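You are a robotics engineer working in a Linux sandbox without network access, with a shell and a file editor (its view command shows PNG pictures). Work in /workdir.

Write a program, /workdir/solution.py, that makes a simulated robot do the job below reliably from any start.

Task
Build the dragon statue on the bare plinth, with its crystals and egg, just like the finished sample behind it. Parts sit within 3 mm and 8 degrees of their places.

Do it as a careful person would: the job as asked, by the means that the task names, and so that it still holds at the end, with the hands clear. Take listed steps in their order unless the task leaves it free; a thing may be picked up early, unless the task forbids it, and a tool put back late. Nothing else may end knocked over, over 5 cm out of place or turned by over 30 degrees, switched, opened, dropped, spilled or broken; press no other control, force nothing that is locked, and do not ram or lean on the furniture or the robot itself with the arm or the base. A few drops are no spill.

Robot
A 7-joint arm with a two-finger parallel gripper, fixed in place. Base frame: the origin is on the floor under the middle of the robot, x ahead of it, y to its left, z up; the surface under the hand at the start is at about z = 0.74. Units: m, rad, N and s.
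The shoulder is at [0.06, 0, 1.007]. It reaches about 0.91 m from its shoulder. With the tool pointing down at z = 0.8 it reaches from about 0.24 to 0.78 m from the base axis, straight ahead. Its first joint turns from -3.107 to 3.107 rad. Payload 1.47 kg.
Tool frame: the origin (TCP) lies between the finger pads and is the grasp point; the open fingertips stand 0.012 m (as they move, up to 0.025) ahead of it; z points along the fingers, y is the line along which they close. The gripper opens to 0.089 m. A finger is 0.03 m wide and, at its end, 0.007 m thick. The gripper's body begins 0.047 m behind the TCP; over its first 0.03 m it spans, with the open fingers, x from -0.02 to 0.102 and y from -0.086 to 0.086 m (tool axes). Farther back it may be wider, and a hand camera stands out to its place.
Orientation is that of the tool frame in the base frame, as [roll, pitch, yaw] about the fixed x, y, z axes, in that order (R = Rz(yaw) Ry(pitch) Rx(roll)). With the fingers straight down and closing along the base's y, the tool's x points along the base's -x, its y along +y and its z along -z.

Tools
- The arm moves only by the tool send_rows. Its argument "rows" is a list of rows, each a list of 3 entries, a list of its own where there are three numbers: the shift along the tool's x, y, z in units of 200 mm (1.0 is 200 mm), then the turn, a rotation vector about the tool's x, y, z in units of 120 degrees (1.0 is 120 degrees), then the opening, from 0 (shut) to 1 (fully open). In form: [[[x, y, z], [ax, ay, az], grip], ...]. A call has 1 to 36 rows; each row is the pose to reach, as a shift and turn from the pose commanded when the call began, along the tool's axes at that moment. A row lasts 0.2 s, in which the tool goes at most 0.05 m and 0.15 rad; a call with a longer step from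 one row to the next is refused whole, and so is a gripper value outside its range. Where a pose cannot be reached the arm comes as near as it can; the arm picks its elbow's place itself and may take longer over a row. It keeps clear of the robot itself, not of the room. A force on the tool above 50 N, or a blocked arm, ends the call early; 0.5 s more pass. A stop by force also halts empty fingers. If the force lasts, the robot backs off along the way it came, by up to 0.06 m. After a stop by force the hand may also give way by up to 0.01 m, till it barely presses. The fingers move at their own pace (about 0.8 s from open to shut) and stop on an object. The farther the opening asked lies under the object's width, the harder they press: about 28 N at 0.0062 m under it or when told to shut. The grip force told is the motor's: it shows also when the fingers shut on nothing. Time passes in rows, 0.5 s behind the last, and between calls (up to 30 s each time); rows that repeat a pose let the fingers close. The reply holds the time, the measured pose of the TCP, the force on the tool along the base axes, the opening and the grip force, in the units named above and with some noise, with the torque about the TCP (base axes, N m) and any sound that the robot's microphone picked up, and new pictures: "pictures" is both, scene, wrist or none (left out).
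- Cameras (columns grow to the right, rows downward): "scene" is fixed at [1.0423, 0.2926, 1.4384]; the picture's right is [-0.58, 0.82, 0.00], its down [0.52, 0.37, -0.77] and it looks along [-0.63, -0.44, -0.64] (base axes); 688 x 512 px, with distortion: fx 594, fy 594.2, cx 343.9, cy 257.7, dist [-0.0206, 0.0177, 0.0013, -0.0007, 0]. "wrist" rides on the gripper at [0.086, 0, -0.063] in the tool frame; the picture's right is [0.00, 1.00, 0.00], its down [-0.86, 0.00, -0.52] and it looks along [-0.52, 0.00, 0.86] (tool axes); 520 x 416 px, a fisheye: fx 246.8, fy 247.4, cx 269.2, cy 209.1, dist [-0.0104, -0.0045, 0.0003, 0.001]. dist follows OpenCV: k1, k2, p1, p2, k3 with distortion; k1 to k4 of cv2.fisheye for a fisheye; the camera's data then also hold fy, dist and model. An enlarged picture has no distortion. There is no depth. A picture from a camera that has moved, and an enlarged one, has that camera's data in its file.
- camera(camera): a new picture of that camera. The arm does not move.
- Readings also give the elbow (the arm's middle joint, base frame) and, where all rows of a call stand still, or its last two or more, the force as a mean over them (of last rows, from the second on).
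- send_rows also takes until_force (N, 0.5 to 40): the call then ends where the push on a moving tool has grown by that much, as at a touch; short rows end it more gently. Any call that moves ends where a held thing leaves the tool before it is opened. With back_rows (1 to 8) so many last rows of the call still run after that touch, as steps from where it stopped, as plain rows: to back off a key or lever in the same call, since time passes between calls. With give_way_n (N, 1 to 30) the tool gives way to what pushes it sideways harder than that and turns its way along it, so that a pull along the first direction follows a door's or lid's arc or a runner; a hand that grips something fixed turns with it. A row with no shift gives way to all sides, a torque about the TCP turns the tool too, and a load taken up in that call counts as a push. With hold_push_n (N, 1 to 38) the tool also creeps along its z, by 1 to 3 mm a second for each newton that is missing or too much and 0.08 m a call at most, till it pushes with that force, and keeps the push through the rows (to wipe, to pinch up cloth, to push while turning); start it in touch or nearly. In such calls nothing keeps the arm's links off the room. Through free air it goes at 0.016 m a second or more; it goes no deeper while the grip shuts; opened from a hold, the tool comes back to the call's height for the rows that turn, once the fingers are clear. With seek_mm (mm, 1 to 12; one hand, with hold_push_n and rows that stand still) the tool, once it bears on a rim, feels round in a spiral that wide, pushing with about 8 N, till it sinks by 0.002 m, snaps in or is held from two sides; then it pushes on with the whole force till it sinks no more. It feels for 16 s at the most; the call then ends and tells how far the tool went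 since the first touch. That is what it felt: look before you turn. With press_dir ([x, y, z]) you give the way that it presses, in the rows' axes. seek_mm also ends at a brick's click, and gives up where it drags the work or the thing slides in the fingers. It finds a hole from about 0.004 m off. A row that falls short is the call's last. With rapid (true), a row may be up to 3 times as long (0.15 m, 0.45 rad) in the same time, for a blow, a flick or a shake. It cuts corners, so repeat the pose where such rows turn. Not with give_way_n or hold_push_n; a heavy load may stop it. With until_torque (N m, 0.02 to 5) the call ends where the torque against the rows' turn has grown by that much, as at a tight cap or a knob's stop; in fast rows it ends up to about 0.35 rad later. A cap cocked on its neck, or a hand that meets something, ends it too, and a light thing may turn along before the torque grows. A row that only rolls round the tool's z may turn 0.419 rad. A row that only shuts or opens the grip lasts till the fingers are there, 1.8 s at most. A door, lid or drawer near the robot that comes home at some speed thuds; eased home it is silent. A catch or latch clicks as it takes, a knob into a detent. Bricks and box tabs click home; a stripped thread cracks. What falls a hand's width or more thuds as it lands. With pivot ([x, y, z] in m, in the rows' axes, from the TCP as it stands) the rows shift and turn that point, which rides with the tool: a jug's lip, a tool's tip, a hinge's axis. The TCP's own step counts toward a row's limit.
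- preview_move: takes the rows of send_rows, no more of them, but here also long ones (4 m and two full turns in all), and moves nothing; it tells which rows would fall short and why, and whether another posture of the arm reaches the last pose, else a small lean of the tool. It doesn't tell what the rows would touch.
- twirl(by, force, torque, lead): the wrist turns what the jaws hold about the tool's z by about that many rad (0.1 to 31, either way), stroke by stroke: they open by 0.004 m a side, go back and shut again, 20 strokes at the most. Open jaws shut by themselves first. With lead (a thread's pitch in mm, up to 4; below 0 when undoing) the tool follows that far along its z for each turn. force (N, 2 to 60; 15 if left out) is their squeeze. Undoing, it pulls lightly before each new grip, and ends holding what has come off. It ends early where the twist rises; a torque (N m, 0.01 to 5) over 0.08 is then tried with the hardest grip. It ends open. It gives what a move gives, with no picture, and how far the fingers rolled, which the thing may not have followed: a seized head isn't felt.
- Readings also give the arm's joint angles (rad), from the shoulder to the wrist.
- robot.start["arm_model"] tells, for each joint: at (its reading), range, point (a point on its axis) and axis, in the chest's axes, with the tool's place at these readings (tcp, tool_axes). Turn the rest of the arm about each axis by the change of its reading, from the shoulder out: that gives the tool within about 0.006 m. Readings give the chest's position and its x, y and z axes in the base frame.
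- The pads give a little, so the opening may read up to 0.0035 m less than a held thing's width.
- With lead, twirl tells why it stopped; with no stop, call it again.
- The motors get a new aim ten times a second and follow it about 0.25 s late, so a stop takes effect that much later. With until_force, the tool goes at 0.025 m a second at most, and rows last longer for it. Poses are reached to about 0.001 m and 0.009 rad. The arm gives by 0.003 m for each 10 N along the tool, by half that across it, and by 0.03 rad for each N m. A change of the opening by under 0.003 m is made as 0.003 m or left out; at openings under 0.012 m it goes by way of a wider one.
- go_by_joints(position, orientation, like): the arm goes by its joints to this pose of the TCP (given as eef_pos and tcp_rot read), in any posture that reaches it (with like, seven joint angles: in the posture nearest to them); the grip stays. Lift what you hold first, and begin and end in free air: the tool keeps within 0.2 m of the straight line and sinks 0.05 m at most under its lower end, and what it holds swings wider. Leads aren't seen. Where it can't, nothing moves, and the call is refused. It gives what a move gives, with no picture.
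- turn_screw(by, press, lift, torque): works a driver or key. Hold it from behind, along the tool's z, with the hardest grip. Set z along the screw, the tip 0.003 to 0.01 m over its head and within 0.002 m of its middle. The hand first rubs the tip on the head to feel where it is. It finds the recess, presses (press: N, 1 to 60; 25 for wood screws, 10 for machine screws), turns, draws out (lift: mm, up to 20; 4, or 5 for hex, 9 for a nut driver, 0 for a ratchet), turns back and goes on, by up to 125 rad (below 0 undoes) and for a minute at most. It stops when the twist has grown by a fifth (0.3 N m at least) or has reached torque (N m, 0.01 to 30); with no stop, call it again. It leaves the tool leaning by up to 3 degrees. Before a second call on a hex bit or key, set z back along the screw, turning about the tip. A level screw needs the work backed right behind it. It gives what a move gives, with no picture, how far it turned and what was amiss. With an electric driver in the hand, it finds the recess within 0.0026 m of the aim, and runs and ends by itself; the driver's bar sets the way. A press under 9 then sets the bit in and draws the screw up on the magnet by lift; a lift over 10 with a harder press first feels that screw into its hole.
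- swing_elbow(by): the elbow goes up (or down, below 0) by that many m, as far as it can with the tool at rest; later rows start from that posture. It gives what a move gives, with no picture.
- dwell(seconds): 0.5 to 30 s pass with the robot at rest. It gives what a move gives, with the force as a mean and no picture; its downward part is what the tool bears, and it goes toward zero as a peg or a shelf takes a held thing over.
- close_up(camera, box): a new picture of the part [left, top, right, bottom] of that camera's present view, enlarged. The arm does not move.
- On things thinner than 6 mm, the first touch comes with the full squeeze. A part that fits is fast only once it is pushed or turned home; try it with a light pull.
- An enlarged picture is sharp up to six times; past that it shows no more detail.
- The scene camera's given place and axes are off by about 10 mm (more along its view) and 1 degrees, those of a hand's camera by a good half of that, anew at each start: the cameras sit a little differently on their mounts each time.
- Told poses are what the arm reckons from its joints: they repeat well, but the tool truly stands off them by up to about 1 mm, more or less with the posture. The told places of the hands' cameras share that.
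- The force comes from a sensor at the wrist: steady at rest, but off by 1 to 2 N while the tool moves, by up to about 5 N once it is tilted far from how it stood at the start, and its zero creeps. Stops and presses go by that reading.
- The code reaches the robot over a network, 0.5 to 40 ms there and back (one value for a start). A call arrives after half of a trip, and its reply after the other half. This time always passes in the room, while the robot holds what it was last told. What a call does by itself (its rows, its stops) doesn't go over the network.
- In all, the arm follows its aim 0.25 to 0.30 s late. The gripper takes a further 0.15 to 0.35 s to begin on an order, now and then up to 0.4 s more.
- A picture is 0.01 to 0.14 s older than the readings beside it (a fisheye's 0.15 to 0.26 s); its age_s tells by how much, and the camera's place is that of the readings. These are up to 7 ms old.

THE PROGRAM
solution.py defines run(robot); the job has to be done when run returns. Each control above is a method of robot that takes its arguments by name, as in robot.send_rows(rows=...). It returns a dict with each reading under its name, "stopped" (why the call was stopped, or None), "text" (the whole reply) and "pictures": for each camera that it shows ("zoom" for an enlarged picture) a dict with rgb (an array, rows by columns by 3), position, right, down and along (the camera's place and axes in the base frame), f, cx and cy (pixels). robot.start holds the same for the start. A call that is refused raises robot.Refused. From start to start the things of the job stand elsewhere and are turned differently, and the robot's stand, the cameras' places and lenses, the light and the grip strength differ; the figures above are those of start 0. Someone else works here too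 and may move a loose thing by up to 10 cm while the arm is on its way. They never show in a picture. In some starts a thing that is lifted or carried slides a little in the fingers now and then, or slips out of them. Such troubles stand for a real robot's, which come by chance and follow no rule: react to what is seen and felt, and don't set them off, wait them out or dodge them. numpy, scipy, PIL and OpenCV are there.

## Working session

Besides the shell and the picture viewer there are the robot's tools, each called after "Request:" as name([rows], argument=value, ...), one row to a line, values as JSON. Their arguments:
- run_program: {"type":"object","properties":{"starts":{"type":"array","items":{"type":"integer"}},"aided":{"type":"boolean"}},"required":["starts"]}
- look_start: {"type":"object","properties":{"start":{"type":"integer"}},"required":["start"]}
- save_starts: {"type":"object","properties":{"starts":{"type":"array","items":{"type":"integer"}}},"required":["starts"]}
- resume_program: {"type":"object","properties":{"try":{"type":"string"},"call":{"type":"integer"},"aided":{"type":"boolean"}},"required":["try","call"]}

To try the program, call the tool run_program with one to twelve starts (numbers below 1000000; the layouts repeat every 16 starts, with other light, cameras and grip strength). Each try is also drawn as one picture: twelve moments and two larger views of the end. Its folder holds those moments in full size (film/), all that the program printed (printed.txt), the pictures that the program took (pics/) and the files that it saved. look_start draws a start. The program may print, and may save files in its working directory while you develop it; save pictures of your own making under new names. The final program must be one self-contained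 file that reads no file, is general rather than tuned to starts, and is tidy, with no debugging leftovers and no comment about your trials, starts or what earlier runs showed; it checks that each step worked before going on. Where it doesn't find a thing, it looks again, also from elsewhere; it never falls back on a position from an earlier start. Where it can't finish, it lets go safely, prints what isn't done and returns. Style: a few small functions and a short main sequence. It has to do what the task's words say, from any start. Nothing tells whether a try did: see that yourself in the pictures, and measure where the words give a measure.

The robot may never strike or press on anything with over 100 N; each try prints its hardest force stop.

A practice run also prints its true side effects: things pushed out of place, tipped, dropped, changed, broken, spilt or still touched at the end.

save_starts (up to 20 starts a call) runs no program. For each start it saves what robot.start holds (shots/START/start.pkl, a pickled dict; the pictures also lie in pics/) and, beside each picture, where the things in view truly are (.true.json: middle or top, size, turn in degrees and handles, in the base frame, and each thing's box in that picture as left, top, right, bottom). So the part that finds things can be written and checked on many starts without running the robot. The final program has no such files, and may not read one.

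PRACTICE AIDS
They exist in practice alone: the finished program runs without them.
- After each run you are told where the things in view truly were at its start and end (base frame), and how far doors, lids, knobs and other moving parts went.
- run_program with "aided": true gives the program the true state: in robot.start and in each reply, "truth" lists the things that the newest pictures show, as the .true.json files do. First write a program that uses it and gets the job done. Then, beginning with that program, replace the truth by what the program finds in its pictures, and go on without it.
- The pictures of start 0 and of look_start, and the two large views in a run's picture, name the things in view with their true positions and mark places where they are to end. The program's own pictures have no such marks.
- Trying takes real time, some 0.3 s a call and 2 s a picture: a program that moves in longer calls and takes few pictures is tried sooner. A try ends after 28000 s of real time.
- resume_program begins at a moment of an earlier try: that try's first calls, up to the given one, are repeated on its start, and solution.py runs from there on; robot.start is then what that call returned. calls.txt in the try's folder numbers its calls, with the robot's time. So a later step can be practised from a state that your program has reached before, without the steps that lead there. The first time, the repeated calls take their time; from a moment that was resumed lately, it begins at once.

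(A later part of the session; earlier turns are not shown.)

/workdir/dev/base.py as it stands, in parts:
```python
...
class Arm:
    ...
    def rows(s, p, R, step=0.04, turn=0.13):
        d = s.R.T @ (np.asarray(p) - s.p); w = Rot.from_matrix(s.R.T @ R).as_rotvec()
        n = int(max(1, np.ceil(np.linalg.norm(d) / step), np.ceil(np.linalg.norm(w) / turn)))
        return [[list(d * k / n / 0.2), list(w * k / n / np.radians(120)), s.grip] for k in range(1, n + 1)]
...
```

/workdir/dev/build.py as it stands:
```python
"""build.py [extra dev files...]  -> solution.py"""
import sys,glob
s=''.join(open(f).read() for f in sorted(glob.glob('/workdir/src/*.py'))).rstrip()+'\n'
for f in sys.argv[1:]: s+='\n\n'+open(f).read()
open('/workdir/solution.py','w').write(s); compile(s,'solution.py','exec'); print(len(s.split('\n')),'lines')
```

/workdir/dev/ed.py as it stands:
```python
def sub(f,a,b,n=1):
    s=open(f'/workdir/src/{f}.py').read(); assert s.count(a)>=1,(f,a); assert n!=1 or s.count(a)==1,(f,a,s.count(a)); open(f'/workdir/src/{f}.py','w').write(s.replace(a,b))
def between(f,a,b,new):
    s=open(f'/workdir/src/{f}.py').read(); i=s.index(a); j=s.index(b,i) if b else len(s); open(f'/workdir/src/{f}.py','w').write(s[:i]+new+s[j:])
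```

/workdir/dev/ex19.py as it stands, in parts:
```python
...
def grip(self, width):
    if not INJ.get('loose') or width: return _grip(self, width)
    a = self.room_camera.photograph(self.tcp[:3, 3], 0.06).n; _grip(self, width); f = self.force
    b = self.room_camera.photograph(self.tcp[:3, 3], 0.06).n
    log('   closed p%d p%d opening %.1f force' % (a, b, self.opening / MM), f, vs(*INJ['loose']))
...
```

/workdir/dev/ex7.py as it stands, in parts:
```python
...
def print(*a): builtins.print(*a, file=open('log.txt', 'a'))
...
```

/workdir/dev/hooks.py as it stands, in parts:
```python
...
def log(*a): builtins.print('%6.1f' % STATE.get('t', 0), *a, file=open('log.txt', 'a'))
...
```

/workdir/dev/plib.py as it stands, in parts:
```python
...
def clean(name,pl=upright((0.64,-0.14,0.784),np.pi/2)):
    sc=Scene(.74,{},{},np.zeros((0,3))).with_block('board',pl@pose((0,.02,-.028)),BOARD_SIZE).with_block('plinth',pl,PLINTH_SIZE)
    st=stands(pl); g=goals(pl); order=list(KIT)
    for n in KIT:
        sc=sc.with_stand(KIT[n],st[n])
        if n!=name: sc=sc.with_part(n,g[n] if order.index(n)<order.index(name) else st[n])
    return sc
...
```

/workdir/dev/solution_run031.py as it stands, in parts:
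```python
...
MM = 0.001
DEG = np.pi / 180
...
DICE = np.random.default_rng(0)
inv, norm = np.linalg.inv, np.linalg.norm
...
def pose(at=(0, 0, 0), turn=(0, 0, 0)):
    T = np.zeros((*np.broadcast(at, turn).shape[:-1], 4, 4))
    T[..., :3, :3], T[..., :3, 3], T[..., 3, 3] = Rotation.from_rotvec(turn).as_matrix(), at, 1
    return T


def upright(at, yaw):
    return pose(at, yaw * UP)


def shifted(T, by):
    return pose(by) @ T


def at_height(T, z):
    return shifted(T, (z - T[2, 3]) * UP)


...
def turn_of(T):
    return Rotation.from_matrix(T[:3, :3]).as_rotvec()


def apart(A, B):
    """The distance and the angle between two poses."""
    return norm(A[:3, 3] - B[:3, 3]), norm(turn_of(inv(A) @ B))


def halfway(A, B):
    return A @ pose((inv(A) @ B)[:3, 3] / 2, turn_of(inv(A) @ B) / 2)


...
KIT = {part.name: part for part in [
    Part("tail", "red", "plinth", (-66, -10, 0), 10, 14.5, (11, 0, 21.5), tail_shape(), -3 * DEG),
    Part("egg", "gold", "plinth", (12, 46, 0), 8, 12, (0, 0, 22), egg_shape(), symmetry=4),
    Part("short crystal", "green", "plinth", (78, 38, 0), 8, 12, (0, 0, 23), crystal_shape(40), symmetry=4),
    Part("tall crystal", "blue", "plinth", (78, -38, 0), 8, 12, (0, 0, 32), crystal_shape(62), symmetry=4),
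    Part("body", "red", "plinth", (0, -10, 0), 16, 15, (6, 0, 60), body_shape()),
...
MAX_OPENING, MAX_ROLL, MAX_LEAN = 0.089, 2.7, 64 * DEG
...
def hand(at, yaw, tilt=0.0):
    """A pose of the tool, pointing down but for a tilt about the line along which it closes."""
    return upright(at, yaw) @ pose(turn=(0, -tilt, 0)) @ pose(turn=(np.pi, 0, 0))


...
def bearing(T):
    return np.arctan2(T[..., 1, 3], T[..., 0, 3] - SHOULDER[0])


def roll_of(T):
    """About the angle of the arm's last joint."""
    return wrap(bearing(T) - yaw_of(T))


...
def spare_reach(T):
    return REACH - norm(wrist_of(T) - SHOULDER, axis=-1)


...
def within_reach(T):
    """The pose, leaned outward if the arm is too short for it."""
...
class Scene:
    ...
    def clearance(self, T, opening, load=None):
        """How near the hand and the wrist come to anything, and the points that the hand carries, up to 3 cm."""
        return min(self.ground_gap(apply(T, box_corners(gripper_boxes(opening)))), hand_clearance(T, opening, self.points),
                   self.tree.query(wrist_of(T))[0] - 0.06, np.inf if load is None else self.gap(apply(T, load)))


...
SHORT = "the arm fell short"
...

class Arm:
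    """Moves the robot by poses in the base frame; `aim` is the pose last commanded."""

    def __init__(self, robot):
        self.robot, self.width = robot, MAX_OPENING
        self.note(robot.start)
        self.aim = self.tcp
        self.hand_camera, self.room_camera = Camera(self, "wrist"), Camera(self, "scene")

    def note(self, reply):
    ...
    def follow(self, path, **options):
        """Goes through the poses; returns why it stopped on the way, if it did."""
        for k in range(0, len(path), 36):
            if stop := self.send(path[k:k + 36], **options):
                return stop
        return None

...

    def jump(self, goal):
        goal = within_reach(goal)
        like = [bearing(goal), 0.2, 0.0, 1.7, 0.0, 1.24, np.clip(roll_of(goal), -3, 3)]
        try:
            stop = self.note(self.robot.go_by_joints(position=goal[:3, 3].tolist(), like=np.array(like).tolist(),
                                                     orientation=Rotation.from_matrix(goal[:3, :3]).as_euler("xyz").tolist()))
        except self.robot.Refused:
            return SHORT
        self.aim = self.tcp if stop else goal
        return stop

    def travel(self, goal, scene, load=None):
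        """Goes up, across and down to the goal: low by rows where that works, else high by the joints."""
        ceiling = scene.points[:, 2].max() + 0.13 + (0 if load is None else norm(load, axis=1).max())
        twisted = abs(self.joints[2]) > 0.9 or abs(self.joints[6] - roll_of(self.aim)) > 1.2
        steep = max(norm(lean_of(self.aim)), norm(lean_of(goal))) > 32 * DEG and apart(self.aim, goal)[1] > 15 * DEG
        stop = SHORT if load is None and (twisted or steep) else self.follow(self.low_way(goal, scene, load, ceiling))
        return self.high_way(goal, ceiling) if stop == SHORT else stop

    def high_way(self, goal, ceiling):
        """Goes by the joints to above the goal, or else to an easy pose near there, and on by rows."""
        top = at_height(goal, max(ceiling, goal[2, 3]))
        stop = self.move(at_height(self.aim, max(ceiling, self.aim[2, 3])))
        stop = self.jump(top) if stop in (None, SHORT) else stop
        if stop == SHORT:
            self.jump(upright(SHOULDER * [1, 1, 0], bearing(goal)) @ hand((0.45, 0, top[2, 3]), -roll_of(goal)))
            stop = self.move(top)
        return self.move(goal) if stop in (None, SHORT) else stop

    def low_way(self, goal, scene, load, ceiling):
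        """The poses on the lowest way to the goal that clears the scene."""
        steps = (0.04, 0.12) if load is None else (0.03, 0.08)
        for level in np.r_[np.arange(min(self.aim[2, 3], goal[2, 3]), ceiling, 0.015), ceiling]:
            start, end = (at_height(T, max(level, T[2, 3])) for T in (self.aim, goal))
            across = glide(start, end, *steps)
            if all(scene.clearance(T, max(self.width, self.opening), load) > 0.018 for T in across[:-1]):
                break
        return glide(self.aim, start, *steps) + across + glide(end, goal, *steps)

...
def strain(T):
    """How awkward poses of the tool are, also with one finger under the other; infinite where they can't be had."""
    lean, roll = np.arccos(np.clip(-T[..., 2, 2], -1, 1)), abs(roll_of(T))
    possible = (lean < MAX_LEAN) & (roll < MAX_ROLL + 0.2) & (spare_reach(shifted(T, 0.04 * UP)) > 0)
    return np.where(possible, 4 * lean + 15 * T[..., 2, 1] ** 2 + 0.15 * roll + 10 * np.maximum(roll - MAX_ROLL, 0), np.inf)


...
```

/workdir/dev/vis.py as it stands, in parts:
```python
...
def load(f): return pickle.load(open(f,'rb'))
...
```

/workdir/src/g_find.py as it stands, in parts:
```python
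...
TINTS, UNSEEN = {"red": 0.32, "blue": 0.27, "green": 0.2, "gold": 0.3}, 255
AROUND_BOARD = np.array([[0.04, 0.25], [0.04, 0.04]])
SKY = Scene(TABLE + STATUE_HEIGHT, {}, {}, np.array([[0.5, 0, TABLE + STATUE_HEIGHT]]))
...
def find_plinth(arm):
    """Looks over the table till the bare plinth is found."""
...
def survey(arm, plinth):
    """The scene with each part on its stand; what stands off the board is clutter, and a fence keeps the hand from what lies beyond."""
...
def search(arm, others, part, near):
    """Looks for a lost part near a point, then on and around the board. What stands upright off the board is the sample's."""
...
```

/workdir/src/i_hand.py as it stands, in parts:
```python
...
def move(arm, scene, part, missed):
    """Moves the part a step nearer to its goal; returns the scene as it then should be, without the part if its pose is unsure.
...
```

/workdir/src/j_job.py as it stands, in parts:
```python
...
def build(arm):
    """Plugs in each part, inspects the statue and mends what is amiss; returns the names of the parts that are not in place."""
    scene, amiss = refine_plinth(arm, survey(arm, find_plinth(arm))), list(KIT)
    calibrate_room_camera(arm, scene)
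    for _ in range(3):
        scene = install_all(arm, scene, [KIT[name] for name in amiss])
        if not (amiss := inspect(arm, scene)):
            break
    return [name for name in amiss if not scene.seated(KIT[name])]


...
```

```bash
cd /workdir; cp -r src dev/src_run032; cat > /tmp/e2.py <<'E'
exec(open('/workdir/dev/ed.py').read())
sub('f_arm','''class Arm:
    """Moves''','''def split(A, B):
    """Poses from A to B, each within a row's step of the one before."""
    distance, angle = apart(A, B)
    return [B] if distance < 0.048 and angle < 0.145 else split(A, halfway(A, B)) + split(halfway(A, B), B)


def tool_poses(start, joints):
    """The tool's poses for rows of joint angles."""
    model = start["arm_model"]
    T = pose(model["tcp"], turn_of(np.transpose(model["tool_axes"])))
    for point, axis, turns in zip(*(np.array(column)[::-1] for column in (model["point"], model["axis"], (joints - model["at"]).T))):
        T = pose(point, turns[:, None] * axis) @ pose(-point) @ T
    return shifted(T, start["chest position"])


def ways_out(start, joints, goal):
    """Random ways from a posture to an easy one over the goal, as (joint angles, poses); those that keep high and in front come first."""
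    easy, k = [bearing(goal), -0.2, 0, 1.7, 0, 1.65, np.clip(roll_of(goal), -3, 3)], np.linspace(0, 1, 33)[1:, None]
    ways = (1 - k) * joints + k * easy + 4 * k * (1 - k) * DICE.normal(0, 0.45, (500, 1, 7))
    ways = np.clip(ways, *0.98 * np.transpose(start["arm_model"]["range"]))
    poses = tool_poses(start, ways.reshape(-1, 7)).reshape(len(ways), -1, 4, 4)
    astray = np.maximum(abs(poses[..., :3, 3] - [0.55, -0.12, 1.2]) - [0.2, 0.3, 0.1], 0).sum((1, 2))
    return [(ways[k], poses[k]) for k in np.argsort(astray)[:60]]


class Arm:
    """Moves''')
sub('f_arm','''        for k in range(0, len(path), 36):''','''        path = [T for A, B in zip([self.aim] + path, path) for T in split(A, B)]
        for k in range(0, len(path), 36):''')
sub('f_arm','''    def jump(self, goal):
        goal = within_reach(goal)
        like = [bearing(goal), 0.2, 0.0, 1.7, 0.0, 1.24, np.clip(roll_of(goal), -3, 3)]
        try:''','''    def jump(self, goal, like):
        try:''')
sub('f_arm','self.high_way(goal, ceiling) if stop','self.high_way(goal, scene, load, ceiling) if stop')
between('f_arm','    def high_way(','    def low_way(','''    def high_way(self, goal, scene, load, ceiling):
        """Goes by the joints to above the goal, or else to an easy posture near there, and on by rows."""
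        top = within_reach(at_height(goal, max(ceiling, goal[2, 3])))
        stop = self.move(at_height(self.aim, max(ceiling, self.aim[2, 3])))
        if stop is None or stop == SHORT and self.aim[2, 3] > ceiling - 0.06:
            stop = self.jump(top, [bearing(top), 0.2, 0, 1.7, 0, 1.24, np.clip(roll_of(top), -3, 3)])
        if stop == SHORT:
            stop = self.unwind(goal, scene, load)
        return stop or self.follow(self.low_way(goal, scene, load, ceiling))

    def unwind(self, goal, scene, load):
        """Takes the arm out of a twisted posture, in short hops that clear the scene."""
        for way, poses in ways_out(self.robot.start, self.joints, goal):
            if all(scene.clearance(T, max(self.width, self.opening), load) > 0.018 for T in poses):
                return next(filter(None, map(self.jump, poses[1::2], way[1::2])), None)
        return SHORT

''')
sub('g_find','AROUND_BOARD = np.array([[0.04, 0.25], [0.04, 0.04]])','AROUND_BOARD = np.array([[0.16, 0.25], [0.16, 0.04]])')
sub('h_plan','''    return np.where(possible, 4 * lean + 15 * T[..., 2, 1] ** 2 + 0.15 * roll + 10 * np.maximum(roll - MAX_ROLL, 0), np.inf)''',
'''    folded, wound = np.maximum(spare_reach(T) - 0.42, 0), np.maximum(roll - MAX_ROLL, 0)
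    return np.where(possible, 4 * lean + 15 * T[..., 2, 1] ** 2 + 0.15 * roll + 10 * wound + 100 * folded, np.inf)''')
E
python3 /tmp/e2.py; cat > dev/t74.py <<'E'
exec(open('/workdir/dev/plib.py').read())
import re
start=load(sorted(glob.glob('/workdir/shots/*/start.pkl'))[0]); print([k for k in start if k!='pictures'])
print(tool_poses(start,np.array([[0,-0.2,0,1.7,0,1.65,0],[-0.86,1.258,1.723,1.6,1.571,-1.539,-3.063]])).round(3))
seen=[]
for f in sorted(glob.glob('runs/0[23]*/log.txt')):
    for l in open(f):
        if 'no way there' in l:
            q=np.array(eval(re.search(r' q (\[.*?\])',l)[1]))
            if any(abs(q-p).max()<.4 for p in seen): continue
            seen.append(q); T=tool_poses(start,q[None])[0]; sc=clean('head',upright((0.64,-0.14 if T[1,3]>-.05 else -0.19,0.784),np.pi/2))
            t=time.time(); load_=KIT['head'].surface[::7]; W=ways_out(start,q,hand((.6,-.1,.9),1.0))
            ok=[i for i,(w,p) in enumerate(W) if all(sc.clearance(T,.02,load_)>.018 for T in p)]
            w,p=W[ok[0] if ok else 0]
            print(f[5:-8],q,T[:3,3],'c %.0f'%(sc.clearance(T,.02,load_)/MM),'ok',len(ok),ok[:1],p[:,:3,3].min(0),p[:,:3,3].max(0),'hop %.2f'%norm(np.diff(p[1::2,:3,3],axis=0),axis=1).max())
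E
python3 dev/t74.py
```

```text
['stopped', 'text', 't', 'eef_pos', 'tcp_rot', 'ft_force', 'ft_torque', 'opening', 'gripper_force', 'joint angles', 'elbow', 'chest position', 'chest axes', 'arm_model']
[[[ 1.   -0.   -0.01  0.46]
  [-0.   -1.   -0.   -0.  ]
  [-0.01  0.   -1.    1.16]
  [ 0.    0.    0.    1.  ]]

 [[ 0.74  0.58  0.34  0.6 ]
  [ 0.65 -0.75 -0.11 -0.07]
  [ 0.19  0.3  -0.94  0.93]
  [ 0.    0.    0.    1.  ]]]
021_start54 [-2.39  0.26  2.05  1.81  0.07  1.14 -2.72] [ 0.54 -0.18  1.13] c 30 ok 60 [0] [ 0.46 -0.2   1.1 ] [ 0.59 -0.07  1.28] hop 0.05
021_start60 [-0.73  0.72  0.24  0.79  0.46  0.99  1.53] [ 0.74 -0.37  1.17] c 30 ok 60 [0] [ 0.44 -0.32  1.13] [ 0.75 -0.02  1.16] hop 0.08
022_start64 [ 1.33  0.27 -1.9   1.9   0.69  1.19  1.84] [ 0.56 -0.15  1.07] c 30 ok 60 [0] [ 0.46 -0.23  1.1 ] [ 0.57 -0.07  1.28] hop 0.06
023_start70 [-0.32  0.48 -0.1   0.79 -0.09  2.04 -0.2 ] [ 0.53 -0.22  1.17] c 30 ok 60 [0] [ 0.46 -0.22  1.16] [ 0.62 -0.07  1.25] hop 0.04
023_start70 [ 0.15  0.46 -0.45  1.06 -0.3   1.73  0.95] [ 0.59 -0.19  1.14] c 30 ok 60 [0] [ 0.38 -0.24  1.15] [ 0.57 -0.07  1.29] hop 0.05
023_start70 [-0.33  0.56  0.07  0.75 -0.59  1.59 -1.07] [ 0.63 -0.31  1.2 ] c 30 ok 60 [0] [ 0.46 -0.34  1.16] [ 0.62 -0.07  1.21] hop 0.03
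023_start71 [-1.9  -0.32  1.    1.72 -2.49 -0.71  2.66] [ 0.5  -0.27  1.18] c 30 ok 60 [0] [ 0.46 -0.26  1.14] [ 0.61 -0.07  1.2 ] hop 0.04
023_start71 [-2.97 -0.93  1.22  1.2  -1.59 -1.66  3.06] [ 0.55 -0.24  1.17] c 30 ok 60 [0] [ 0.46 -0.31  1.16] [ 0.64 -0.07  1.2 ] hop 0.07
023_start71 [-0.27  0.31 -0.28  1.25  0.54  1.42  0.56] [ 0.64 -0.19  1.15] c 30 ok 60 [0] [ 0.44 -0.15  1.1 ] [0.63 0.05 1.16] hop 0.06
023_start72 [-0.85  0.4   0.36  1.24  0.64  1.61 -1.67] [ 0.61 -0.16  1.14] c 30 ok 60 [0] [ 0.46 -0.13  1.11] [0.66 0.16 1.2 ] hop 0.09
023_start72 [-0.18  0.58 -0.04  0.86 -0.43  1.51 -0.24] [ 0.68 -0.23  1.14] c 30 ok 60 [0] [ 0.44 -0.2   1.15] [0.67 0.   1.18] hop 0.05
023_start73 [ 0.2  -0.37 -0.82  2.04  0.69  1.06 -1.46] [ 0.5  -0.2   1.16] c 30 ok 60 [0] [ 0.46 -0.23  1.16] [ 0.51 -0.07  1.28] hop 0.03
023_start73 [ 0.09  0.66 -0.61  0.77  0.07  1.71  0.02] [ 0.65 -0.19  1.13] c 30 ok 60 [0] [ 0.42 -0.18  1.11] [ 0.63 -0.05  1.16] hop 0.04
023_start74 [ 0.74  0.29 -0.61  1.52 -0.79  1.39  1.67] [ 0.63 -0.06  1.13] c 30 ok 60 [0] [ 0.46 -0.37  1.1 ] [ 0.63 -0.07  1.25] hop 0.10
023_start74 [-0.45  0.61  0.56  0.76 -0.42  1.83  0.1 ] [ 0.64 -0.14  1.14] c 30 ok 60 [0] [ 0.46 -0.31  1.13] [ 0.63 -0.07  1.18] hop 0.05
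023_start74 [ 0.06  0.6  -0.52  0.79  0.19  1.79  1.12] [ 0.64 -0.14  1.13] c 30 ok 60 [0] [ 0.46 -0.32  1.14] [ 0.63 -0.07  1.3 ] hop 0.07
023_start74 [-0.6   0.88  0.56  0.79  0.15  0.6  -0.86] [ 0.86 -0.24  1.16] c 30 ok 60 [0] [ 0.36 -0.35  1.16] [ 0.82 -0.07  1.31] hop 0.10
023_start75 [ 0.15 -0.25 -0.6   2.07  0.56  0.48 -0.89] [ 0.58 -0.24  1.17] c 30 ok 60 [0] [ 0.46 -0.27  1.14] [ 0.58 -0.07  1.17] hop 0.03
023_start76 [-0.74  0.3   0.39  1.53  0.78  0.76 -1.22] [ 0.72 -0.18  1.14] c 30 ok 60 [0] [ 0.46 -0.28  1.15] [ 0.71 -0.07  1.26] hop 0.04
023_start77 [ 0.27  0.63 -1.1   1.1   0.55  1.7   1.96] [ 0.6  -0.21  1.09] c 30 ok 60 [0] [ 0.35 -0.29  1.11] [ 0.58 -0.07  1.27] hop 0.06
023_start77 [ 0.25  0.13 -0.61  1.49  0.09  1.06  0.32] [ 0.64 -0.19  1.18] c 30 ok 60 [0] [ 0.46 -0.19  1.16] [ 0.64 -0.06  1.28] hop 0.03
023_start77 [ 0.22  0.62 -0.6   0.92 -0.59  1.56  1.42] [ 0.64 -0.26  1.2 ] c 30 ok 60 [0] [ 0.46 -0.26  1.15] [ 0.7  -0.07  1.21] hop 0.05
023_start77 [ 0.33  0.11 -0.68  1.62  0.08  0.95  1.23] [ 0.64 -0.19  1.14] c 30 ok 60 [0] [ 0.46 -0.26  1.16] [ 0.68 -0.07  1.25] hop 0.06
025_start79 [ 0.55 -0.35 -0.94  1.95  0.12  1.56  1.23] [ 0.42 -0.12  1.08] c 30 ok 60 [0] [ 0.36 -0.32  1.11] [ 0.46 -0.07  1.29] hop 0.07
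025_start79 [ 0.44 -0.4  -0.35  2.12 -0.34  1.33 -1.92] [ 0.45 -0.04  1.08] c 30 ok 60 [0] [ 0.46 -0.07  1.1 ] [0.52 0.09 1.26] hop 0.05
027_start116 [ 0.86 -0.83 -0.2   2.36  2.33 -0.76 -2.13] [0.4  0.06 1.16] c 30 ok 60 [0] [ 0.42 -0.25  1.11] [0.71 0.04 1.24] hop 0.11
030_start123 [-3.06 -1.1   1.61  1.54  1.39  1.89 -0.32] [ 0.51 -0.34  0.92] c 30 ok 49 [0] [ 0.35 -0.31  0.99] [ 0.53 -0.07  1.3 ] hop 0.12
032_start141 [-0.83  1.34  1.82  1.59  1.48 -1.65 -3.06] [ 0.6  -0.07  0.94] c 30 ok 55 [0] [ 0.46 -0.17  0.99] [ 0.67 -0.04  1.17] hop 0.08
032_start141 [-0.08  1.13  0.84  0.68  2.21 -1.67 -3.06] [0.6  0.02 0.91] c 30 ok 35 [0] [ 0.45 -0.14  0.94] [ 0.76 -0.02  1.3 ] hop 0.13
032_start141 [-0.84  1.25  2.04  0.62  1.72 -1.67 -3.06] [ 0.6  -0.23  1.04] c 30 ok 59 [0] [ 0.46 -0.2   1.07] [0.73 0.14 1.28] hop 0.10
032_start143 [ 1.67 -0.82 -0.55  2.41  1.79 -1.3  -1.61] [0.42 0.07 1.13] c 30 ok 60 [0] [ 0.41 -0.07  1.14] [0.48 0.17 1.3 ] hop 0.05
032_start143 [ 1.93 -1.48 -1.32  1.73  1.6  -1.35 -3.06] [ 0.58 -0.15  0.88] c 16 ok 9 [2] [ 0.46 -0.16  0.92] [0.6  0.12 1.22] hop 0.10
032_start145 [-2.68 -0.93  1.81  1.88 -1.61 -0.98  3.08] [ 0.59 -0.18  0.86] c -4 ok 0 [] [ 0.36 -0.17  0.92] [0.71 0.03 1.29] hop 0.15
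032_start145 [-3.06 -1.26  1.67  1.22 -1.56 -1.66  1.59] [ 0.59 -0.19  0.9 ] c -12 ok 0 [] [ 0.43 -0.4   0.95] [ 0.62 -0.07  1.33] hop 0.10
032_start145 [-2.83 -1.16  1.72  1.61 -1.55 -1.48  3.07] [ 0.58 -0.15  0.88] c -12 ok 8 [0] [ 0.46 -0.11  0.94] [0.75 0.1  1.31] hop 0.14
032_start145 [-3.06 -1.31  1.55  1.06 -1.64 -1.67  2.14] [ 0.59 -0.2   0.9 ] c -5 ok 3 [0] [ 0.39 -0.29  0.96] [ 0.59 -0.03  1.27] hop 0.14
```

```bash
cd /workdir; cat > /tmp/e3.py <<'E'
exec(open('/workdir/dev/ed.py').read())
sub('f_arm','''        """Takes the arm out of a twisted posture, in short hops that clear the scene."""
        for way, poses in ways_out(self.robot.start, self.joints, goal):
            if all(scene.clearance(T, max(self.width, self.opening), load) > 0.018 for T in poses):
''','''        """Takes the arm out of a twisted posture, in short hops that get away from the scene and keep clear of it."""
        for way, poses in ways_out(self.robot.start, self.joints, goal):
            gaps = np.array([scene.clearance(T, max(self.width, self.opening), load) for T in (self.tcp, *poses)])
            if (gaps[1:] > np.minimum(gaps[:-1], 0.018)).all():
''')
E
python3 /tmp/e3.py; cat > dev/ex20.py <<'E'
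POSTURES = [[-0.83, 1.34, 1.82, 1.59, 1.48, -1.6, -3.0], [-0.08, 1.13, 0.84, 0.68, 2.21, -1.6, -3.0], [-0.84, 1.25, 2.04, 0.62, 1.72, -1.6, -3.0],
            [1.67, -0.82, -0.55, 2.41, 1.79, -1.3, -1.61], [1.93, -1.48, -1.32, 1.73, 1.6, -1.35, -3.0], [-2.68, -0.93, 1.81, 1.88, -1.61, -0.98, 3.0],
            [-3.0, -1.26, 1.67, 1.22, -1.56, -1.6, 1.59], [-2.97, -0.93, 1.22, 1.2, -1.59, -1.6, 3.0], [-3.0, -1.1, 1.61, 1.54, 1.39, 1.89, -0.32]]
_unwind = Arm.unwind
def unwind(self, *a):
    t = self.time; r = _unwind(self, *a); log('   unwind', r, '%.0f s' % (self.time - t), self.joints); return r
Arm.unwind = unwind
def build(arm):
    scene = survey(arm, find_plinth(arm)); load = KIT['head'].surface[::7]; arm.grip(0)
    for q in POSTURES:
        q = np.array(q); goal = hand((.6, -.1, .9), 0)
        arm.unwind(goal, scene, load)
        ways = [(w, p) for w, p in ways_out(arm.robot.start, q, goal) if all(scene.clearance(T, 0.02, load) > 0.018 for T in p)]
        if not ways: log('no way in', q); continue
        w, p = ways[0]; w = np.vstack([q, w[1::2]])[::-1]
        stop = next(filter(None, map(arm.jump, tool_poses(arm.robot.start, w), w)), None)
        log('IN', stop, q, arm.joints, 'model off', (arm.tcp - tool_poses(arm.robot.start, np.array([arm.joints]))[0])[:3, 3] / MM)
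        goal = hand((0.55, DICE.uniform(-.3, .1), 0.97), DICE.uniform(-2, 2), 0.3); t = arm.time
        stop = arm.travel(goal, scene, load)
        log('OUT', stop, '%.0f s' % (arm.time - t), np.array(apart(arm.tcp, goal)) / [MM, DEG], arm.joints)
    return []
E
python3 dev/build.py dev/hooks.py dev/ex13.py dev/ex20.py
```

```text
1830 lines
```

Request:
run_program(starts=[141,145], aided=true)

```text
start 141: the program ran to its end; ended at 541 s after 422 calls; force stops 0; side effects: none; picture: runs/033_start141/film.png
truly, at the start (base frame, m): dragon body middle [0.535, 0.012, 0.803], turned -90.0 degrees; dragon tail middle [0.533, -0.369, 0.793], turned -90.0 degrees; tall crystal middle [0.53, -0.48, 0.799], turned -90.0 degrees; short crystal middle [0.63, 0.1, 0.788], turned -90.0 degrees; dragon egg middle [0.53, 0.105, 0.785], turned -90.0 degrees; right dragon wing middle [0.712, -0.396, 0.817], turned -90.0 degrees; left dragon wing middle [0.713, 0.034, 0.817], turned -90.0 degrees; dragon neck middle [0.628, -0.46, 0.792], turned 0.0 degrees; dragon head middle [0.62, -0.004, 0.79], turned -90.0 degrees; bare dragon plinth middle [0.64, -0.19, 0.77], turned -90.0 degrees; figurine board middle [0.62, -0.19, 0.764], turned -90.0 degrees
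truly, at the end (base frame, m): dragon body middle [0.535, 0.012, 0.803], turned -90.0 degrees; dragon tail middle [0.533, -0.369, 0.793], turned -90.0 degrees; tall crystal middle [0.53, -0.48, 0.799], turned -90.0 degrees; short crystal middle [0.63, 0.1, 0.788], turned -90.0 degrees; dragon egg middle [0.53, 0.105, 0.785], turned -90.0 degrees; right dragon wing middle [0.712, -0.396, 0.817], turned -90.0 degrees; left dragon wing middle [0.713, 0.034, 0.817], turned -90.0 degrees; dragon neck middle [0.628, -0.46, 0.792], turned 0.0 degrees; dragon head middle [0.62, -0.004, 0.79], turned -90.0 degrees; bare dragon plinth middle [0.64, -0.19, 0.77], turned -90.0 degrees; figurine board middle [0.62, -0.19, 0.764], turned -90.0 degrees
truly, parts that move: reel deck play button slides from 0 (shut) to 2 (open) mm: -0 at the start, -0 to -0 on the way, -0 at the end; reel deck wind button slides from 0 (shut) to 2 (open) mm: -0 at the start, -0 to -0 on the way, -0 at the end; reel deck rewind button slides from 0 (shut) to 2 (open) mm: -0 at the start, -0 to -0 on the way, -0 at the end; reel deck stop button slides from 0 (shut) to 2 (open) mm: -0 at the start, -0 to -0 on the way, -0 at the end
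The statue is built.

start 145: the program ran to its end; ended at 541 s after 425 calls; force stops 0; side effects: none; picture: runs/033_start145/film.png
truly, at the start (base frame, m): dragon body middle [0.485, 0.012, 0.803], turned -90.0 degrees; dragon tail middle [0.483, -0.369, 0.793], turned -90.0 degrees; tall crystal middle [0.48, -0.48, 0.799], turned -90.0 degrees; short crystal middle [0.58, 0.1, 0.788], turned -90.0 degrees; dragon egg middle [0.48, 0.105, 0.785], turned -90.0 degrees; right dragon wing middle [0.661, -0.396, 0.817], turned -90.0 degrees; left dragon wing middle [0.663, 0.034, 0.817], turned -90.0 degrees; dragon neck middle [0.578, -0.46, 0.792], turned 0.0 degrees; dragon head middle [0.57, -0.005, 0.79], turned -90.0 degrees; bare dragon plinth middle [0.59, -0.19, 0.77], turned -90.0 degrees; figurine board middle [0.57, -0.19, 0.764], turned -90.0 degrees; red patch plug middle [0.652, 0.214, 0.747], turned 180.0 degrees; red patch plug middle [0.738, 0.214, 0.747], turned 180.0 degrees
truly, at the end (base frame, m): dragon body middle [0.485, 0.012, 0.803], turned -90.0 degrees; dragon tail middle [0.483, -0.369, 0.793], turned -90.0 degrees; tall crystal middle [0.48, -0.48, 0.799], turned -90.0 degrees; short crystal middle [0.58, 0.1, 0.788], turned -90.0 degrees; dragon egg middle [0.48, 0.105, 0.785], turned -90.0 degrees; right dragon wing middle [0.661, -0.396, 0.817], turned -90.0 degrees; left dragon wing middle [0.663, 0.034, 0.817], turned -90.0 degrees; dragon neck middle [0.578, -0.46, 0.792], turned 0.0 degrees; dragon head middle [0.57, -0.005, 0.79], turned -90.0 degrees; bare dragon plinth middle [0.59, -0.19, 0.77], turned -90.0 degrees; figurine board middle [0.57, -0.19, 0.764], turned -90.0 degrees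; sample dragon statue middle [0.853, -0.076, 0.841], turned -80.0 degrees; red patch plug middle [0.652, 0.214, 0.747], turned 180.0 degrees
truly, parts that move: reel deck zero button slides from 0 (shut) to 2 (open) mm: -0 at the start, -0 to -0 on the way, -0 at the end; reel deck stop button slides from 0 (shut) to 2 (open) mm: -0 at the start, -0 to -0 on the way, -0 at the end; reel deck play button slides from 0 (shut) to 2 (open) mm: -0 at the start, -0 to -0 on the way, -0 at the end; reel deck wind button slides from 0 (shut) to 2 (open) mm: -0 at the start, -0 to -0 on the way, -0 at the end
The statue is built.
```

```bash
cd /workdir; for s in 141 145; do echo "## $s"; sed -e 's/ t: .*//' runs/033_start$s/log.txt | cut -c1-210 | tail -n +4; done
```

```text
## 141
 115.9    unwind None 16 s [-0.185, -0.199, 0.002, 1.698, 0.003, 1.649, -0.185]
 135.3 IN None [-0.8  1.3  1.8  1.6  1.5 -1.6 -3. ] [-0.862, 1.147, 1.649, 1.588, 1.672, -1.417, -2.995] model off [-0.2 -0.2 -0.2]
 141.7 OUT None 6 s [0.8 0. ] [-0.775, 0.909, 1.087, 1.105, 2.066, -1.529, -1.534]
 159.3    unwind None 18 s [-0.183, -0.202, 0.0, 1.702, 0.002, 1.646, -0.182]
 180.5 IN None [-0.1  1.1  0.8  0.7  2.2 -1.6 -3. ] [-0.07, 1.122, 0.808, 0.681, 2.236, -1.593, -3.002] model off [-0.  -0.5 -0.2]
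 186.3 OUT None 6 s [0.7 0.1] [0.047, 0.796, 0.525, 1.028, 2.517, -1.566, -0.988]
 203.3    unwind None 17 s [-0.243, -0.206, 0.052, 1.707, 0.009, 1.642, -0.19]
 223.0 IN None [-0.8  1.2  2.   0.6  1.7 -1.6 -3. ] [-0.874, 1.223, 1.932, 0.658, 1.838, -1.555, -2.991] model off [-0.1 -0.8  0.2]
 226.4       SHORT from [ 617.7 -231.9 1041.8] roll -0.16 goal [ 550.  -186.7  970. ] roll -0.72 lean [  6.  -16.1   0. ] spare 199 at [ 560.2 -192.7  981.1] roll -0.62
 228.1       SHORT from [ 560.2 -192.7  981.1] roll -0.62 goal [ 560.2 -192.7 1130.1] roll -0.62 lean [  7.2 -18.6   0. ] spare 112 at [ 559.2 -191.8  992.5] roll -0.62
 246.8    unwind None 19 s [-0.349, -0.202, -0.014, 1.702, -0.002, 1.649, -0.721]
 249.4 OUT None 26 s [0.5 0.2] [-0.351, 0.037, -0.087, 2.059, 0.286, 0.855, -0.962]
 264.6    unwind None 15 s [-0.127, -0.202, -0.045, 1.702, -0.01, 1.648, -0.171]
 283.1 IN None [ 1.7 -0.8 -0.6  2.4  1.8 -1.3 -1.6] [1.592, -0.789, -0.511, 2.409, 1.824, -1.241, -1.625] model off [ 0.4 -0.4  0.1]
 288.3 OUT None 5 s [0.8 0.3] [2.468, -0.853, -1.932, 1.361, 2.066, -1.548, -1.239]
 305.2    unwind None 17 s [-0.18, -0.204, 0.002, 1.705, -0.005, 1.646, -0.18]
 324.1 IN None [ 1.9 -1.5 -1.3  1.7  1.6 -1.4 -3. ] [1.915, -1.447, -1.346, 1.738, 1.63, -1.311, -3.002] model off [0.2 0.4 0.4]
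 331.7       SHORT from [ 580.  -150.6  881.4] roll -0.68 goal [550.   88.7 970. ] roll 1.93 lean [-16.9   3.1   0. ] spare 139 at [549.6  79.5 966.4] roll 1.84
 333.4       SHORT from [549.6  79.5 966.4] roll 1.84 goal [ 549.6   79.5 1130.1] roll 1.84 lean [-15.7   1.7   0. ] spare 62 at [547.1  78.9 975.9] roll 1.84
 351.4    unwind None 18 s [0.168, -0.202, 0.01, 1.702, 0.0, 1.649, 1.929]
 354.0 OUT None 30 s [0.9 0.3] [0.216, 0.197, 0.086, 1.785, -0.288, 1.312, 2.147]
 370.7    unwind None 17 s [-0.187, -0.204, 0.002, 1.703, 0.0, 1.646, -0.183]
 390.3 IN None [-2.7 -0.9  1.8  1.9 -1.6 -1.   3. ] [-2.683, -0.941, 1.803, 1.878, -1.602, -0.995, 2.997] model off [-0.  -0.1  0.6]
 397.4 OUT None 7 s [0.4 0.1] [-3.058, -0.871, 2.056, 1.21, -2.114, -1.574, 1.199]
 414.3    unwind None 17 s [-0.206, -0.201, 0.019, 1.702, 0.003, 1.651, -0.185]
 433.8 IN None [-3.  -1.3  1.7  1.2 -1.6 -1.6  1.6] [-2.998, -1.255, 1.672, 1.218, -1.569, -1.595, 1.59] model off [-0.8 -0.5 -0.1]
 436.2       SHORT from [ 607.2 -167.4  889.8] roll -0.79 goal [ 550.  -253.8  970. ] roll -0.94 lean [  7.6 -15.4   0. ] spare 162 at [ 583.1 -201.8  922.4] roll -0.85
 438.0       SHORT from [ 583.1 -201.8  922.4] roll -0.85 goal [ 583.1 -201.8 1130.1] roll -0.85 lean [  9.2 -16.    0. ] spare 79 at [ 582.  -200.6  933.3] roll -0.85
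 455.6    unwind None 18 s [-0.464, -0.204, -0.012, 1.703, -0.003, 1.646, -0.937]
 458.3 OUT None 24 s [0.5 0.3] [-0.489, 0.162, -0.084, 1.89, 0.33, 0.963, -1.204]
 474.6    unwind None 16 s [-0.185, -0.199, 0.0, 1.696, 0.0, 1.653, -0.188]
 494.0 IN None [-3.  -0.9  1.2  1.2 -1.6 -1.6  3. ] [-2.941, -0.852, 1.316, 1.197, -1.705, -1.524, 3.002] model off [0.  0.  0.1]
 496.2       SHORT from [ 557.6 -254.4 1168.5] roll 0.53 goal [550.  -9. 970.] roll 1.90 lean [-16.2   5.8   0. ] spare 148 at [ 555.8 -237.4 1154.7] roll 0.62
 504.1 OUT None 10 s [0.4 0.1] [0.309, 0.166, -0.22, 1.834, -0.246, 1.283, 2.093]
 512.3       REFUSED go_by_joints {'position': [0.36, 0.07, 1.29], 'like': [-0.25, -0.71, 0.6, 1.86, -0.45, 1.6, 1.63], 'orientation': [-2.67, -0.77, -1.63]} q [-0.155, -0.672, 0.574, 1.869, -0.513, 1.602, 1.82
 512.3    unwind the arm fell short 8 s [-0.155, -0.672, 0.574, 1.869, -0.513, 1.602, 1.827]
 535.7 IN None [-3.  -1.1  1.6  1.5  1.4  1.9 -0.3] [-3.002, -1.068, 1.641, 1.539, 1.356, 1.862, -0.316] model off [-0.3 -0.2  0.1]
 538.8 OUT None 3 s [0.9 0.1] [-1.876, -1.365, 1.18, 2.131, 1.325, 1.513, -0.49]
 541.0 END
## 145
 123.1    unwind None 17 s [-0.182, -0.199, 0.0, 1.7, -0.003, 1.649, -0.183]
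 142.0 IN None [-0.8  1.3  1.8  1.6  1.5 -1.6 -3. ] [-0.862, 1.148, 1.649, 1.59, 1.672, -1.415, -3.004] model off [-0.3 -0.2  0.4]
 148.4 OUT None 6 s [0.4 0.1] [-0.782, 0.906, 1.091, 1.115, 2.07, -1.524, -1.529]
 164.0    unwind None 16 s [-0.197, -0.201, 0.009, 1.698, 0.007, 1.649, -0.187]
 182.3 IN None [-0.1  1.1  0.8  0.7  2.2 -1.6 -3. ] [-0.052, 1.141, 0.796, 0.63, 2.239, -1.609, -3.03] model off [-0.2 -0.7 -0.1]
 188.1 OUT None 6 s [0.3 0.2] [0.049, 0.789, 0.513, 1.035, 2.525, -1.557, -0.995]
 205.1    unwind None 17 s [-0.246, -0.206, 0.052, 1.705, 0.012, 1.644, -0.194]
 226.5 IN None [-0.8  1.2  2.   0.6  1.7 -1.6 -3. ] [-0.834, 1.215, 1.932, 0.581, 1.822, -1.573, -3.026] model off [0.4 0.1 0.8]
 229.9       SHORT from [ 617.9 -231.8 1041.6] roll -0.16 goal [ 550.  -186.7  970. ] roll -0.72 lean [  6.  -16.1   0. ] spare 199 at [ 560.1 -193.3  981.9] roll -0.63
 231.7       SHORT from [ 560.1 -193.3  981.9] roll -0.63 goal [ 560.1 -193.3 1122.3] roll -0.63 lean [  7.4 -18.9   0. ] spare 117 at [ 559.4 -192.   991.9] roll -0.62
 248.6    unwind None 17 s [-0.354, -0.201, -0.01, 1.698, 0.002, 1.649, -0.724]
 251.1 OUT None 25 s [0.6 0.3] [-0.356, 0.04, -0.082, 2.054, 0.286, 0.86, -0.963]
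 265.6    unwind None 15 s [-0.18, -0.199, -0.003, 1.7, -0.002, 1.648, -0.185]
 286.0 IN None [ 1.7 -0.8 -0.6  2.4  1.8 -1.3 -1.6] [1.592, -0.789, -0.515, 2.409, 1.826, -1.243, -1.632] model off [0.1 0.5 0.7]
 291.1 OUT None 5 s [0.8 0.2] [2.461, -0.848, -1.929, 1.368, 2.07, -1.541, -1.239]
 307.9    unwind None 17 s [-0.18, -0.202, 0.0, 1.702, -0.005, 1.646, -0.182]
 328.1 IN None [ 1.9 -1.5 -1.3  1.7  1.6 -1.4 -3. ] [1.922, -1.445, -1.346, 1.73, 1.63, -1.316, -3.005] model off [-0.4 -0.1 -0.2]
 335.7       SHORT from [ 580.2 -150.6  881.4] roll -0.68 goal [550.   88.7 970. ] roll 1.93 lean [-16.9   3.1   0. ] spare 139 at [549.9  79.3 966.1] roll 1.83
 337.4       SHORT from [549.9  79.3 966.1] roll 1.83 goal [ 549.9   79.3 1122.3] roll 1.83 lean [-15.8   1.6   0. ] spare 68 at [547.6  78.7 975.8] roll 1.83
 355.8    unwind None 18 s [0.166, -0.201, 0.009, 1.698, 0.003, 1.651, 1.923]
 358.4 OUT None 30 s [0.1 0.4] [0.216, 0.197, 0.089, 1.784, -0.288, 1.316, 2.145]
 374.9    unwind None 16 s [-0.192, -0.199, 0.005, 1.698, 0.003, 1.653, -0.187]
 394.6 IN None [-2.7 -0.9  1.8  1.9 -1.6 -1.   3. ] [-2.672, -0.937, 1.799, 1.887, -1.599, -0.984, 2.997] model off [ 0.1 -0.1  0. ]
 401.8 OUT None 7 s [0.3 0.2] [-3.049, -0.867, 2.049, 1.216, -2.114, -1.567, 1.203]
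 419.1    unwind None 17 s [-0.195, -0.206, 0.012, 1.707, -0.002, 1.642, -0.183]
 438.4 IN None [-3.  -1.3  1.7  1.2 -1.6 -1.6  1.6] [-2.993, -1.255, 1.67, 1.23, -1.566, -1.592, 1.588] model off [-0.2  0.3 -0.3]
 440.8       SHORT from [ 607.3 -167.3  890. ] roll -0.79 goal [ 550.  -253.8  970. ] roll -0.94 lean [  7.6 -15.4   0. ] spare 162 at [ 582.9 -201.3  922.5] roll -0.85
 442.6       SHORT from [ 582.9 -201.3  922.5] roll -0.85 goal [ 582.9 -201.3 1122.3] roll -0.85 lean [  9.  -16.2   0. ] spare 85 at [ 581.8 -200.6  934.3] roll -0.85
 460.1    unwind None 18 s [-0.454, -0.204, -0.021, 1.702, -0.005, 1.646, -0.934]
 462.7 OUT None 24 s [0.7 0.1] [-0.48, 0.157, -0.093, 1.897, 0.332, 0.953, -1.204]
 477.0    unwind None 14 s [-0.18, -0.195, -0.003, 1.695, 0.0, 1.653, -0.18]
 495.8 IN None [-3.  -0.9  1.2  1.2 -1.6 -1.6  3. ] [-2.937, -0.855, 1.312, 1.197, -1.709, -1.52, 3.009] model off [-0.  -0.1 -0.2]
 497.9       SHORT from [ 557.7 -254.2 1168.7] roll 0.53 goal [550.  -9. 970.] roll 1.90 lean [-16.2   5.8   0. ] spare 148 at [ 555.9 -237.5 1154. ] roll 0.61
 507.0 OUT None 11 s [0.9 0.3] [0.274, 0.162, -0.183, 1.838, -0.255, 1.283, 2.096]
 513.6       REFUSED go_by_joints {'position': [0.37, 0.07, 1.29], 'like': [-0.25, -0.7, 0.62, 1.87, -0.48, 1.58, 1.79], 'orientation': [-2.54, -0.73, -1.79]} q [-0.183, -0.658, 0.586, 1.88, -0.506, 1.566, 1.92
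 513.6    unwind the arm fell short 7 s [-0.183, -0.658, 0.586, 1.88, -0.506, 1.566, 1.929]
 536.1 IN None [-3.  -1.1  1.6  1.5  1.4  1.9 -0.3] [-3.004, -1.068, 1.642, 1.538, 1.358, 1.864, -0.311] model off [-0.4 -0.2 -0.1]
 539.1 OUT None 3 s [0.5 0.3] [-1.873, -1.363, 1.182, 2.136, 1.326, 1.51, -0.492]
 541.2 END
```

```bash
cd /workdir; grep REFUSED runs/033_start141/log.txt | sed 's/.*\] //'; cat > /tmp/e4.py <<'E'
exec(open('/workdir/dev/ed.py').read())
sub('f_arm','''        if stop == SHORT:
            stop = self.unwind(goal, scene, load)
''','''        for _ in range(3):
            stop = self.unwind(goal, scene, load) if stop == SHORT else stop
''')
sub('f_arm','''        twisted = abs(self.joints[2]) > 0.9 or abs(self.joints[6] - roll_of(self.aim)) > 1.2
''','''        flipped, twisted = self.joints[5] < -1, abs(self.joints[2]) > 0.9 or abs(self.joints[6] - roll_of(self.aim)) > 1.2
''')
sub('f_arm','stop = SHORT if load is None and (twisted or steep) else','stop = SHORT if flipped or load is None and (twisted or steep) else')
E
python3 /tmp/e4.py; timeout 500 python3 dev/t60.py '030_start12[45]' wing,neck
```

```text
it found no way there; nothing moved
tart124 10 neck [ 673.75 -100.18  801.97] 104/-12 yaw -104
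   set 0 5312 reach 3622 free 0 fits 3622 uncrowded/60 0 NONE
   set 1 9260 reach 6334 free 0 fits 6320 uncrowded/60 0 NONE
   set 2 10320 reach 7104 free 0 fits 7104 uncrowded/60 0 NONE
   set 3 11406 reach 8036 free 0 fits 8032 uncrowded/60 0 NONE
   set 4 6938 reach 3832 free 0 fits 3802 uncrowded/60 0 NONE
   set 5 10498 reach 6116 free 0 fits 6114 uncrowded/60 0 NONE
   set 6 9776 reach 7503 free 0 fits 7485 uncrowded/60 0 NONE
   set 7 8840 reach 3177 free 0 fits 3143 uncrowded/60 0 NONE
tart125 10 neck [ 730.1  -357.73  769.32] 83/-174 yaw -95
   set 0 3784 reach 344 free 0 fits 344 uncrowded/60 0 NONE
   set 1 7988 reach 920 free 0 fits 920 uncrowded/60 0 NONE
   set 2 9760 reach 556 free 0 fits 556 uncrowded/60 0 NONE
   set 3 10824 reach 316 free 0 fits 316 uncrowded/60 0 NONE
   set 4 9918 reach 38 free 1 fits 38 uncrowded/60 0 NONE
   set 5 7630 reach 42 free 0 fits 42 uncrowded/60 0 NONE
   set 6 7410 reach 182 free 0 fits 182 uncrowded/60 0 NONE
   set 7 8250 reach 131 free 0 fits 131 uncrowded/60 0 NONE
tart125 33 left wing [ 606.71 -164.1   796.34] 42/16 yaw 96
   set 0 72 reach 62 free 0 fits 59 uncrowded/60 0 NONE
   set 1 164 reach 148 free 0 fits 137 uncrowded/60 0 NONE
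   set 2 132 reach 114 free 0 fits 109 uncrowded/60 0 NONE
   set 3 116 reach 106 free 0 fits 101 uncrowded/60 0 NONE
   set 4 288 reach 214 free 0 fits 187 uncrowded/60 0 NONE
   set 5 100 reach 74 free 0 fits 72 uncrowded/60 0 NONE
   set 6 80 reach 74 free 0 fits 70 uncrowded/60 0 NONE
   set 7 852 reach 538 free 0 fits 484 uncrowded/60 0 NONE
tart125 38 neck [ 729.69 -357.33  769.61] 84/177 yaw -27
   set 0 3990 reach 382 free 1 fits 382 uncrowded/60 0 NONE
   set 1 8104 reach 1000 free 28 fits 1000 uncrowded/60 1 [board c16 27>28 w64 r12.4 z10]
   set 2 11062 reach 680 free 23 fits 680 uncrowded/60 2 [board c13 25>25 w20 r6.8 z-0]
   set 3 12642 reach 480 free 30 fits 480 uncrowded/60 4 [board c10 24>24 w20 r7.3 z-0]
   set 4 9762 reach 22 free 0 fits 22 uncrowded/60 0 NONE
   set 5 6736 reach 32 free 2 fits 32 uncrowded/60 2 [board c15 24>0 w21 r10.6 z-0]
   set 6 6320 reach 296 free 24 fits 296 uncrowded/60 6 [board c20 21>12 w21 r9.6 z10]
   set 7 6240 reach 75 free 0 fits 75 uncrowded/60 0 NONE
tart125 49 left wing [ 607.24 -163.98  796.79] 42/15 yaw 95
   set 0 74 reach 64 free 0 fits 61 uncrowded/60 0 NONE
   set 1 166 reach 148 free 0 fits 136 uncrowded/60 0 NONE
   set 2 132 reach 118 free 0 fits 112 uncrowded/60 0 NONE
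   set 3 114 reach 102 free 0 fits 97 uncrowded/60 0 NONE
   set 4 296 reach 228 free 0 fits 199 uncrowded/60 0 NONE
   set 5 94 reach 74 free 0 fits 72 uncrowded/60 0 NONE
   set 6 80 reach 74 free 0 fits 70 uncrowded/60 0 NONE
   set 7 820 reach 530 free 0 fits 466 uncrowded/60 0 NONE
```

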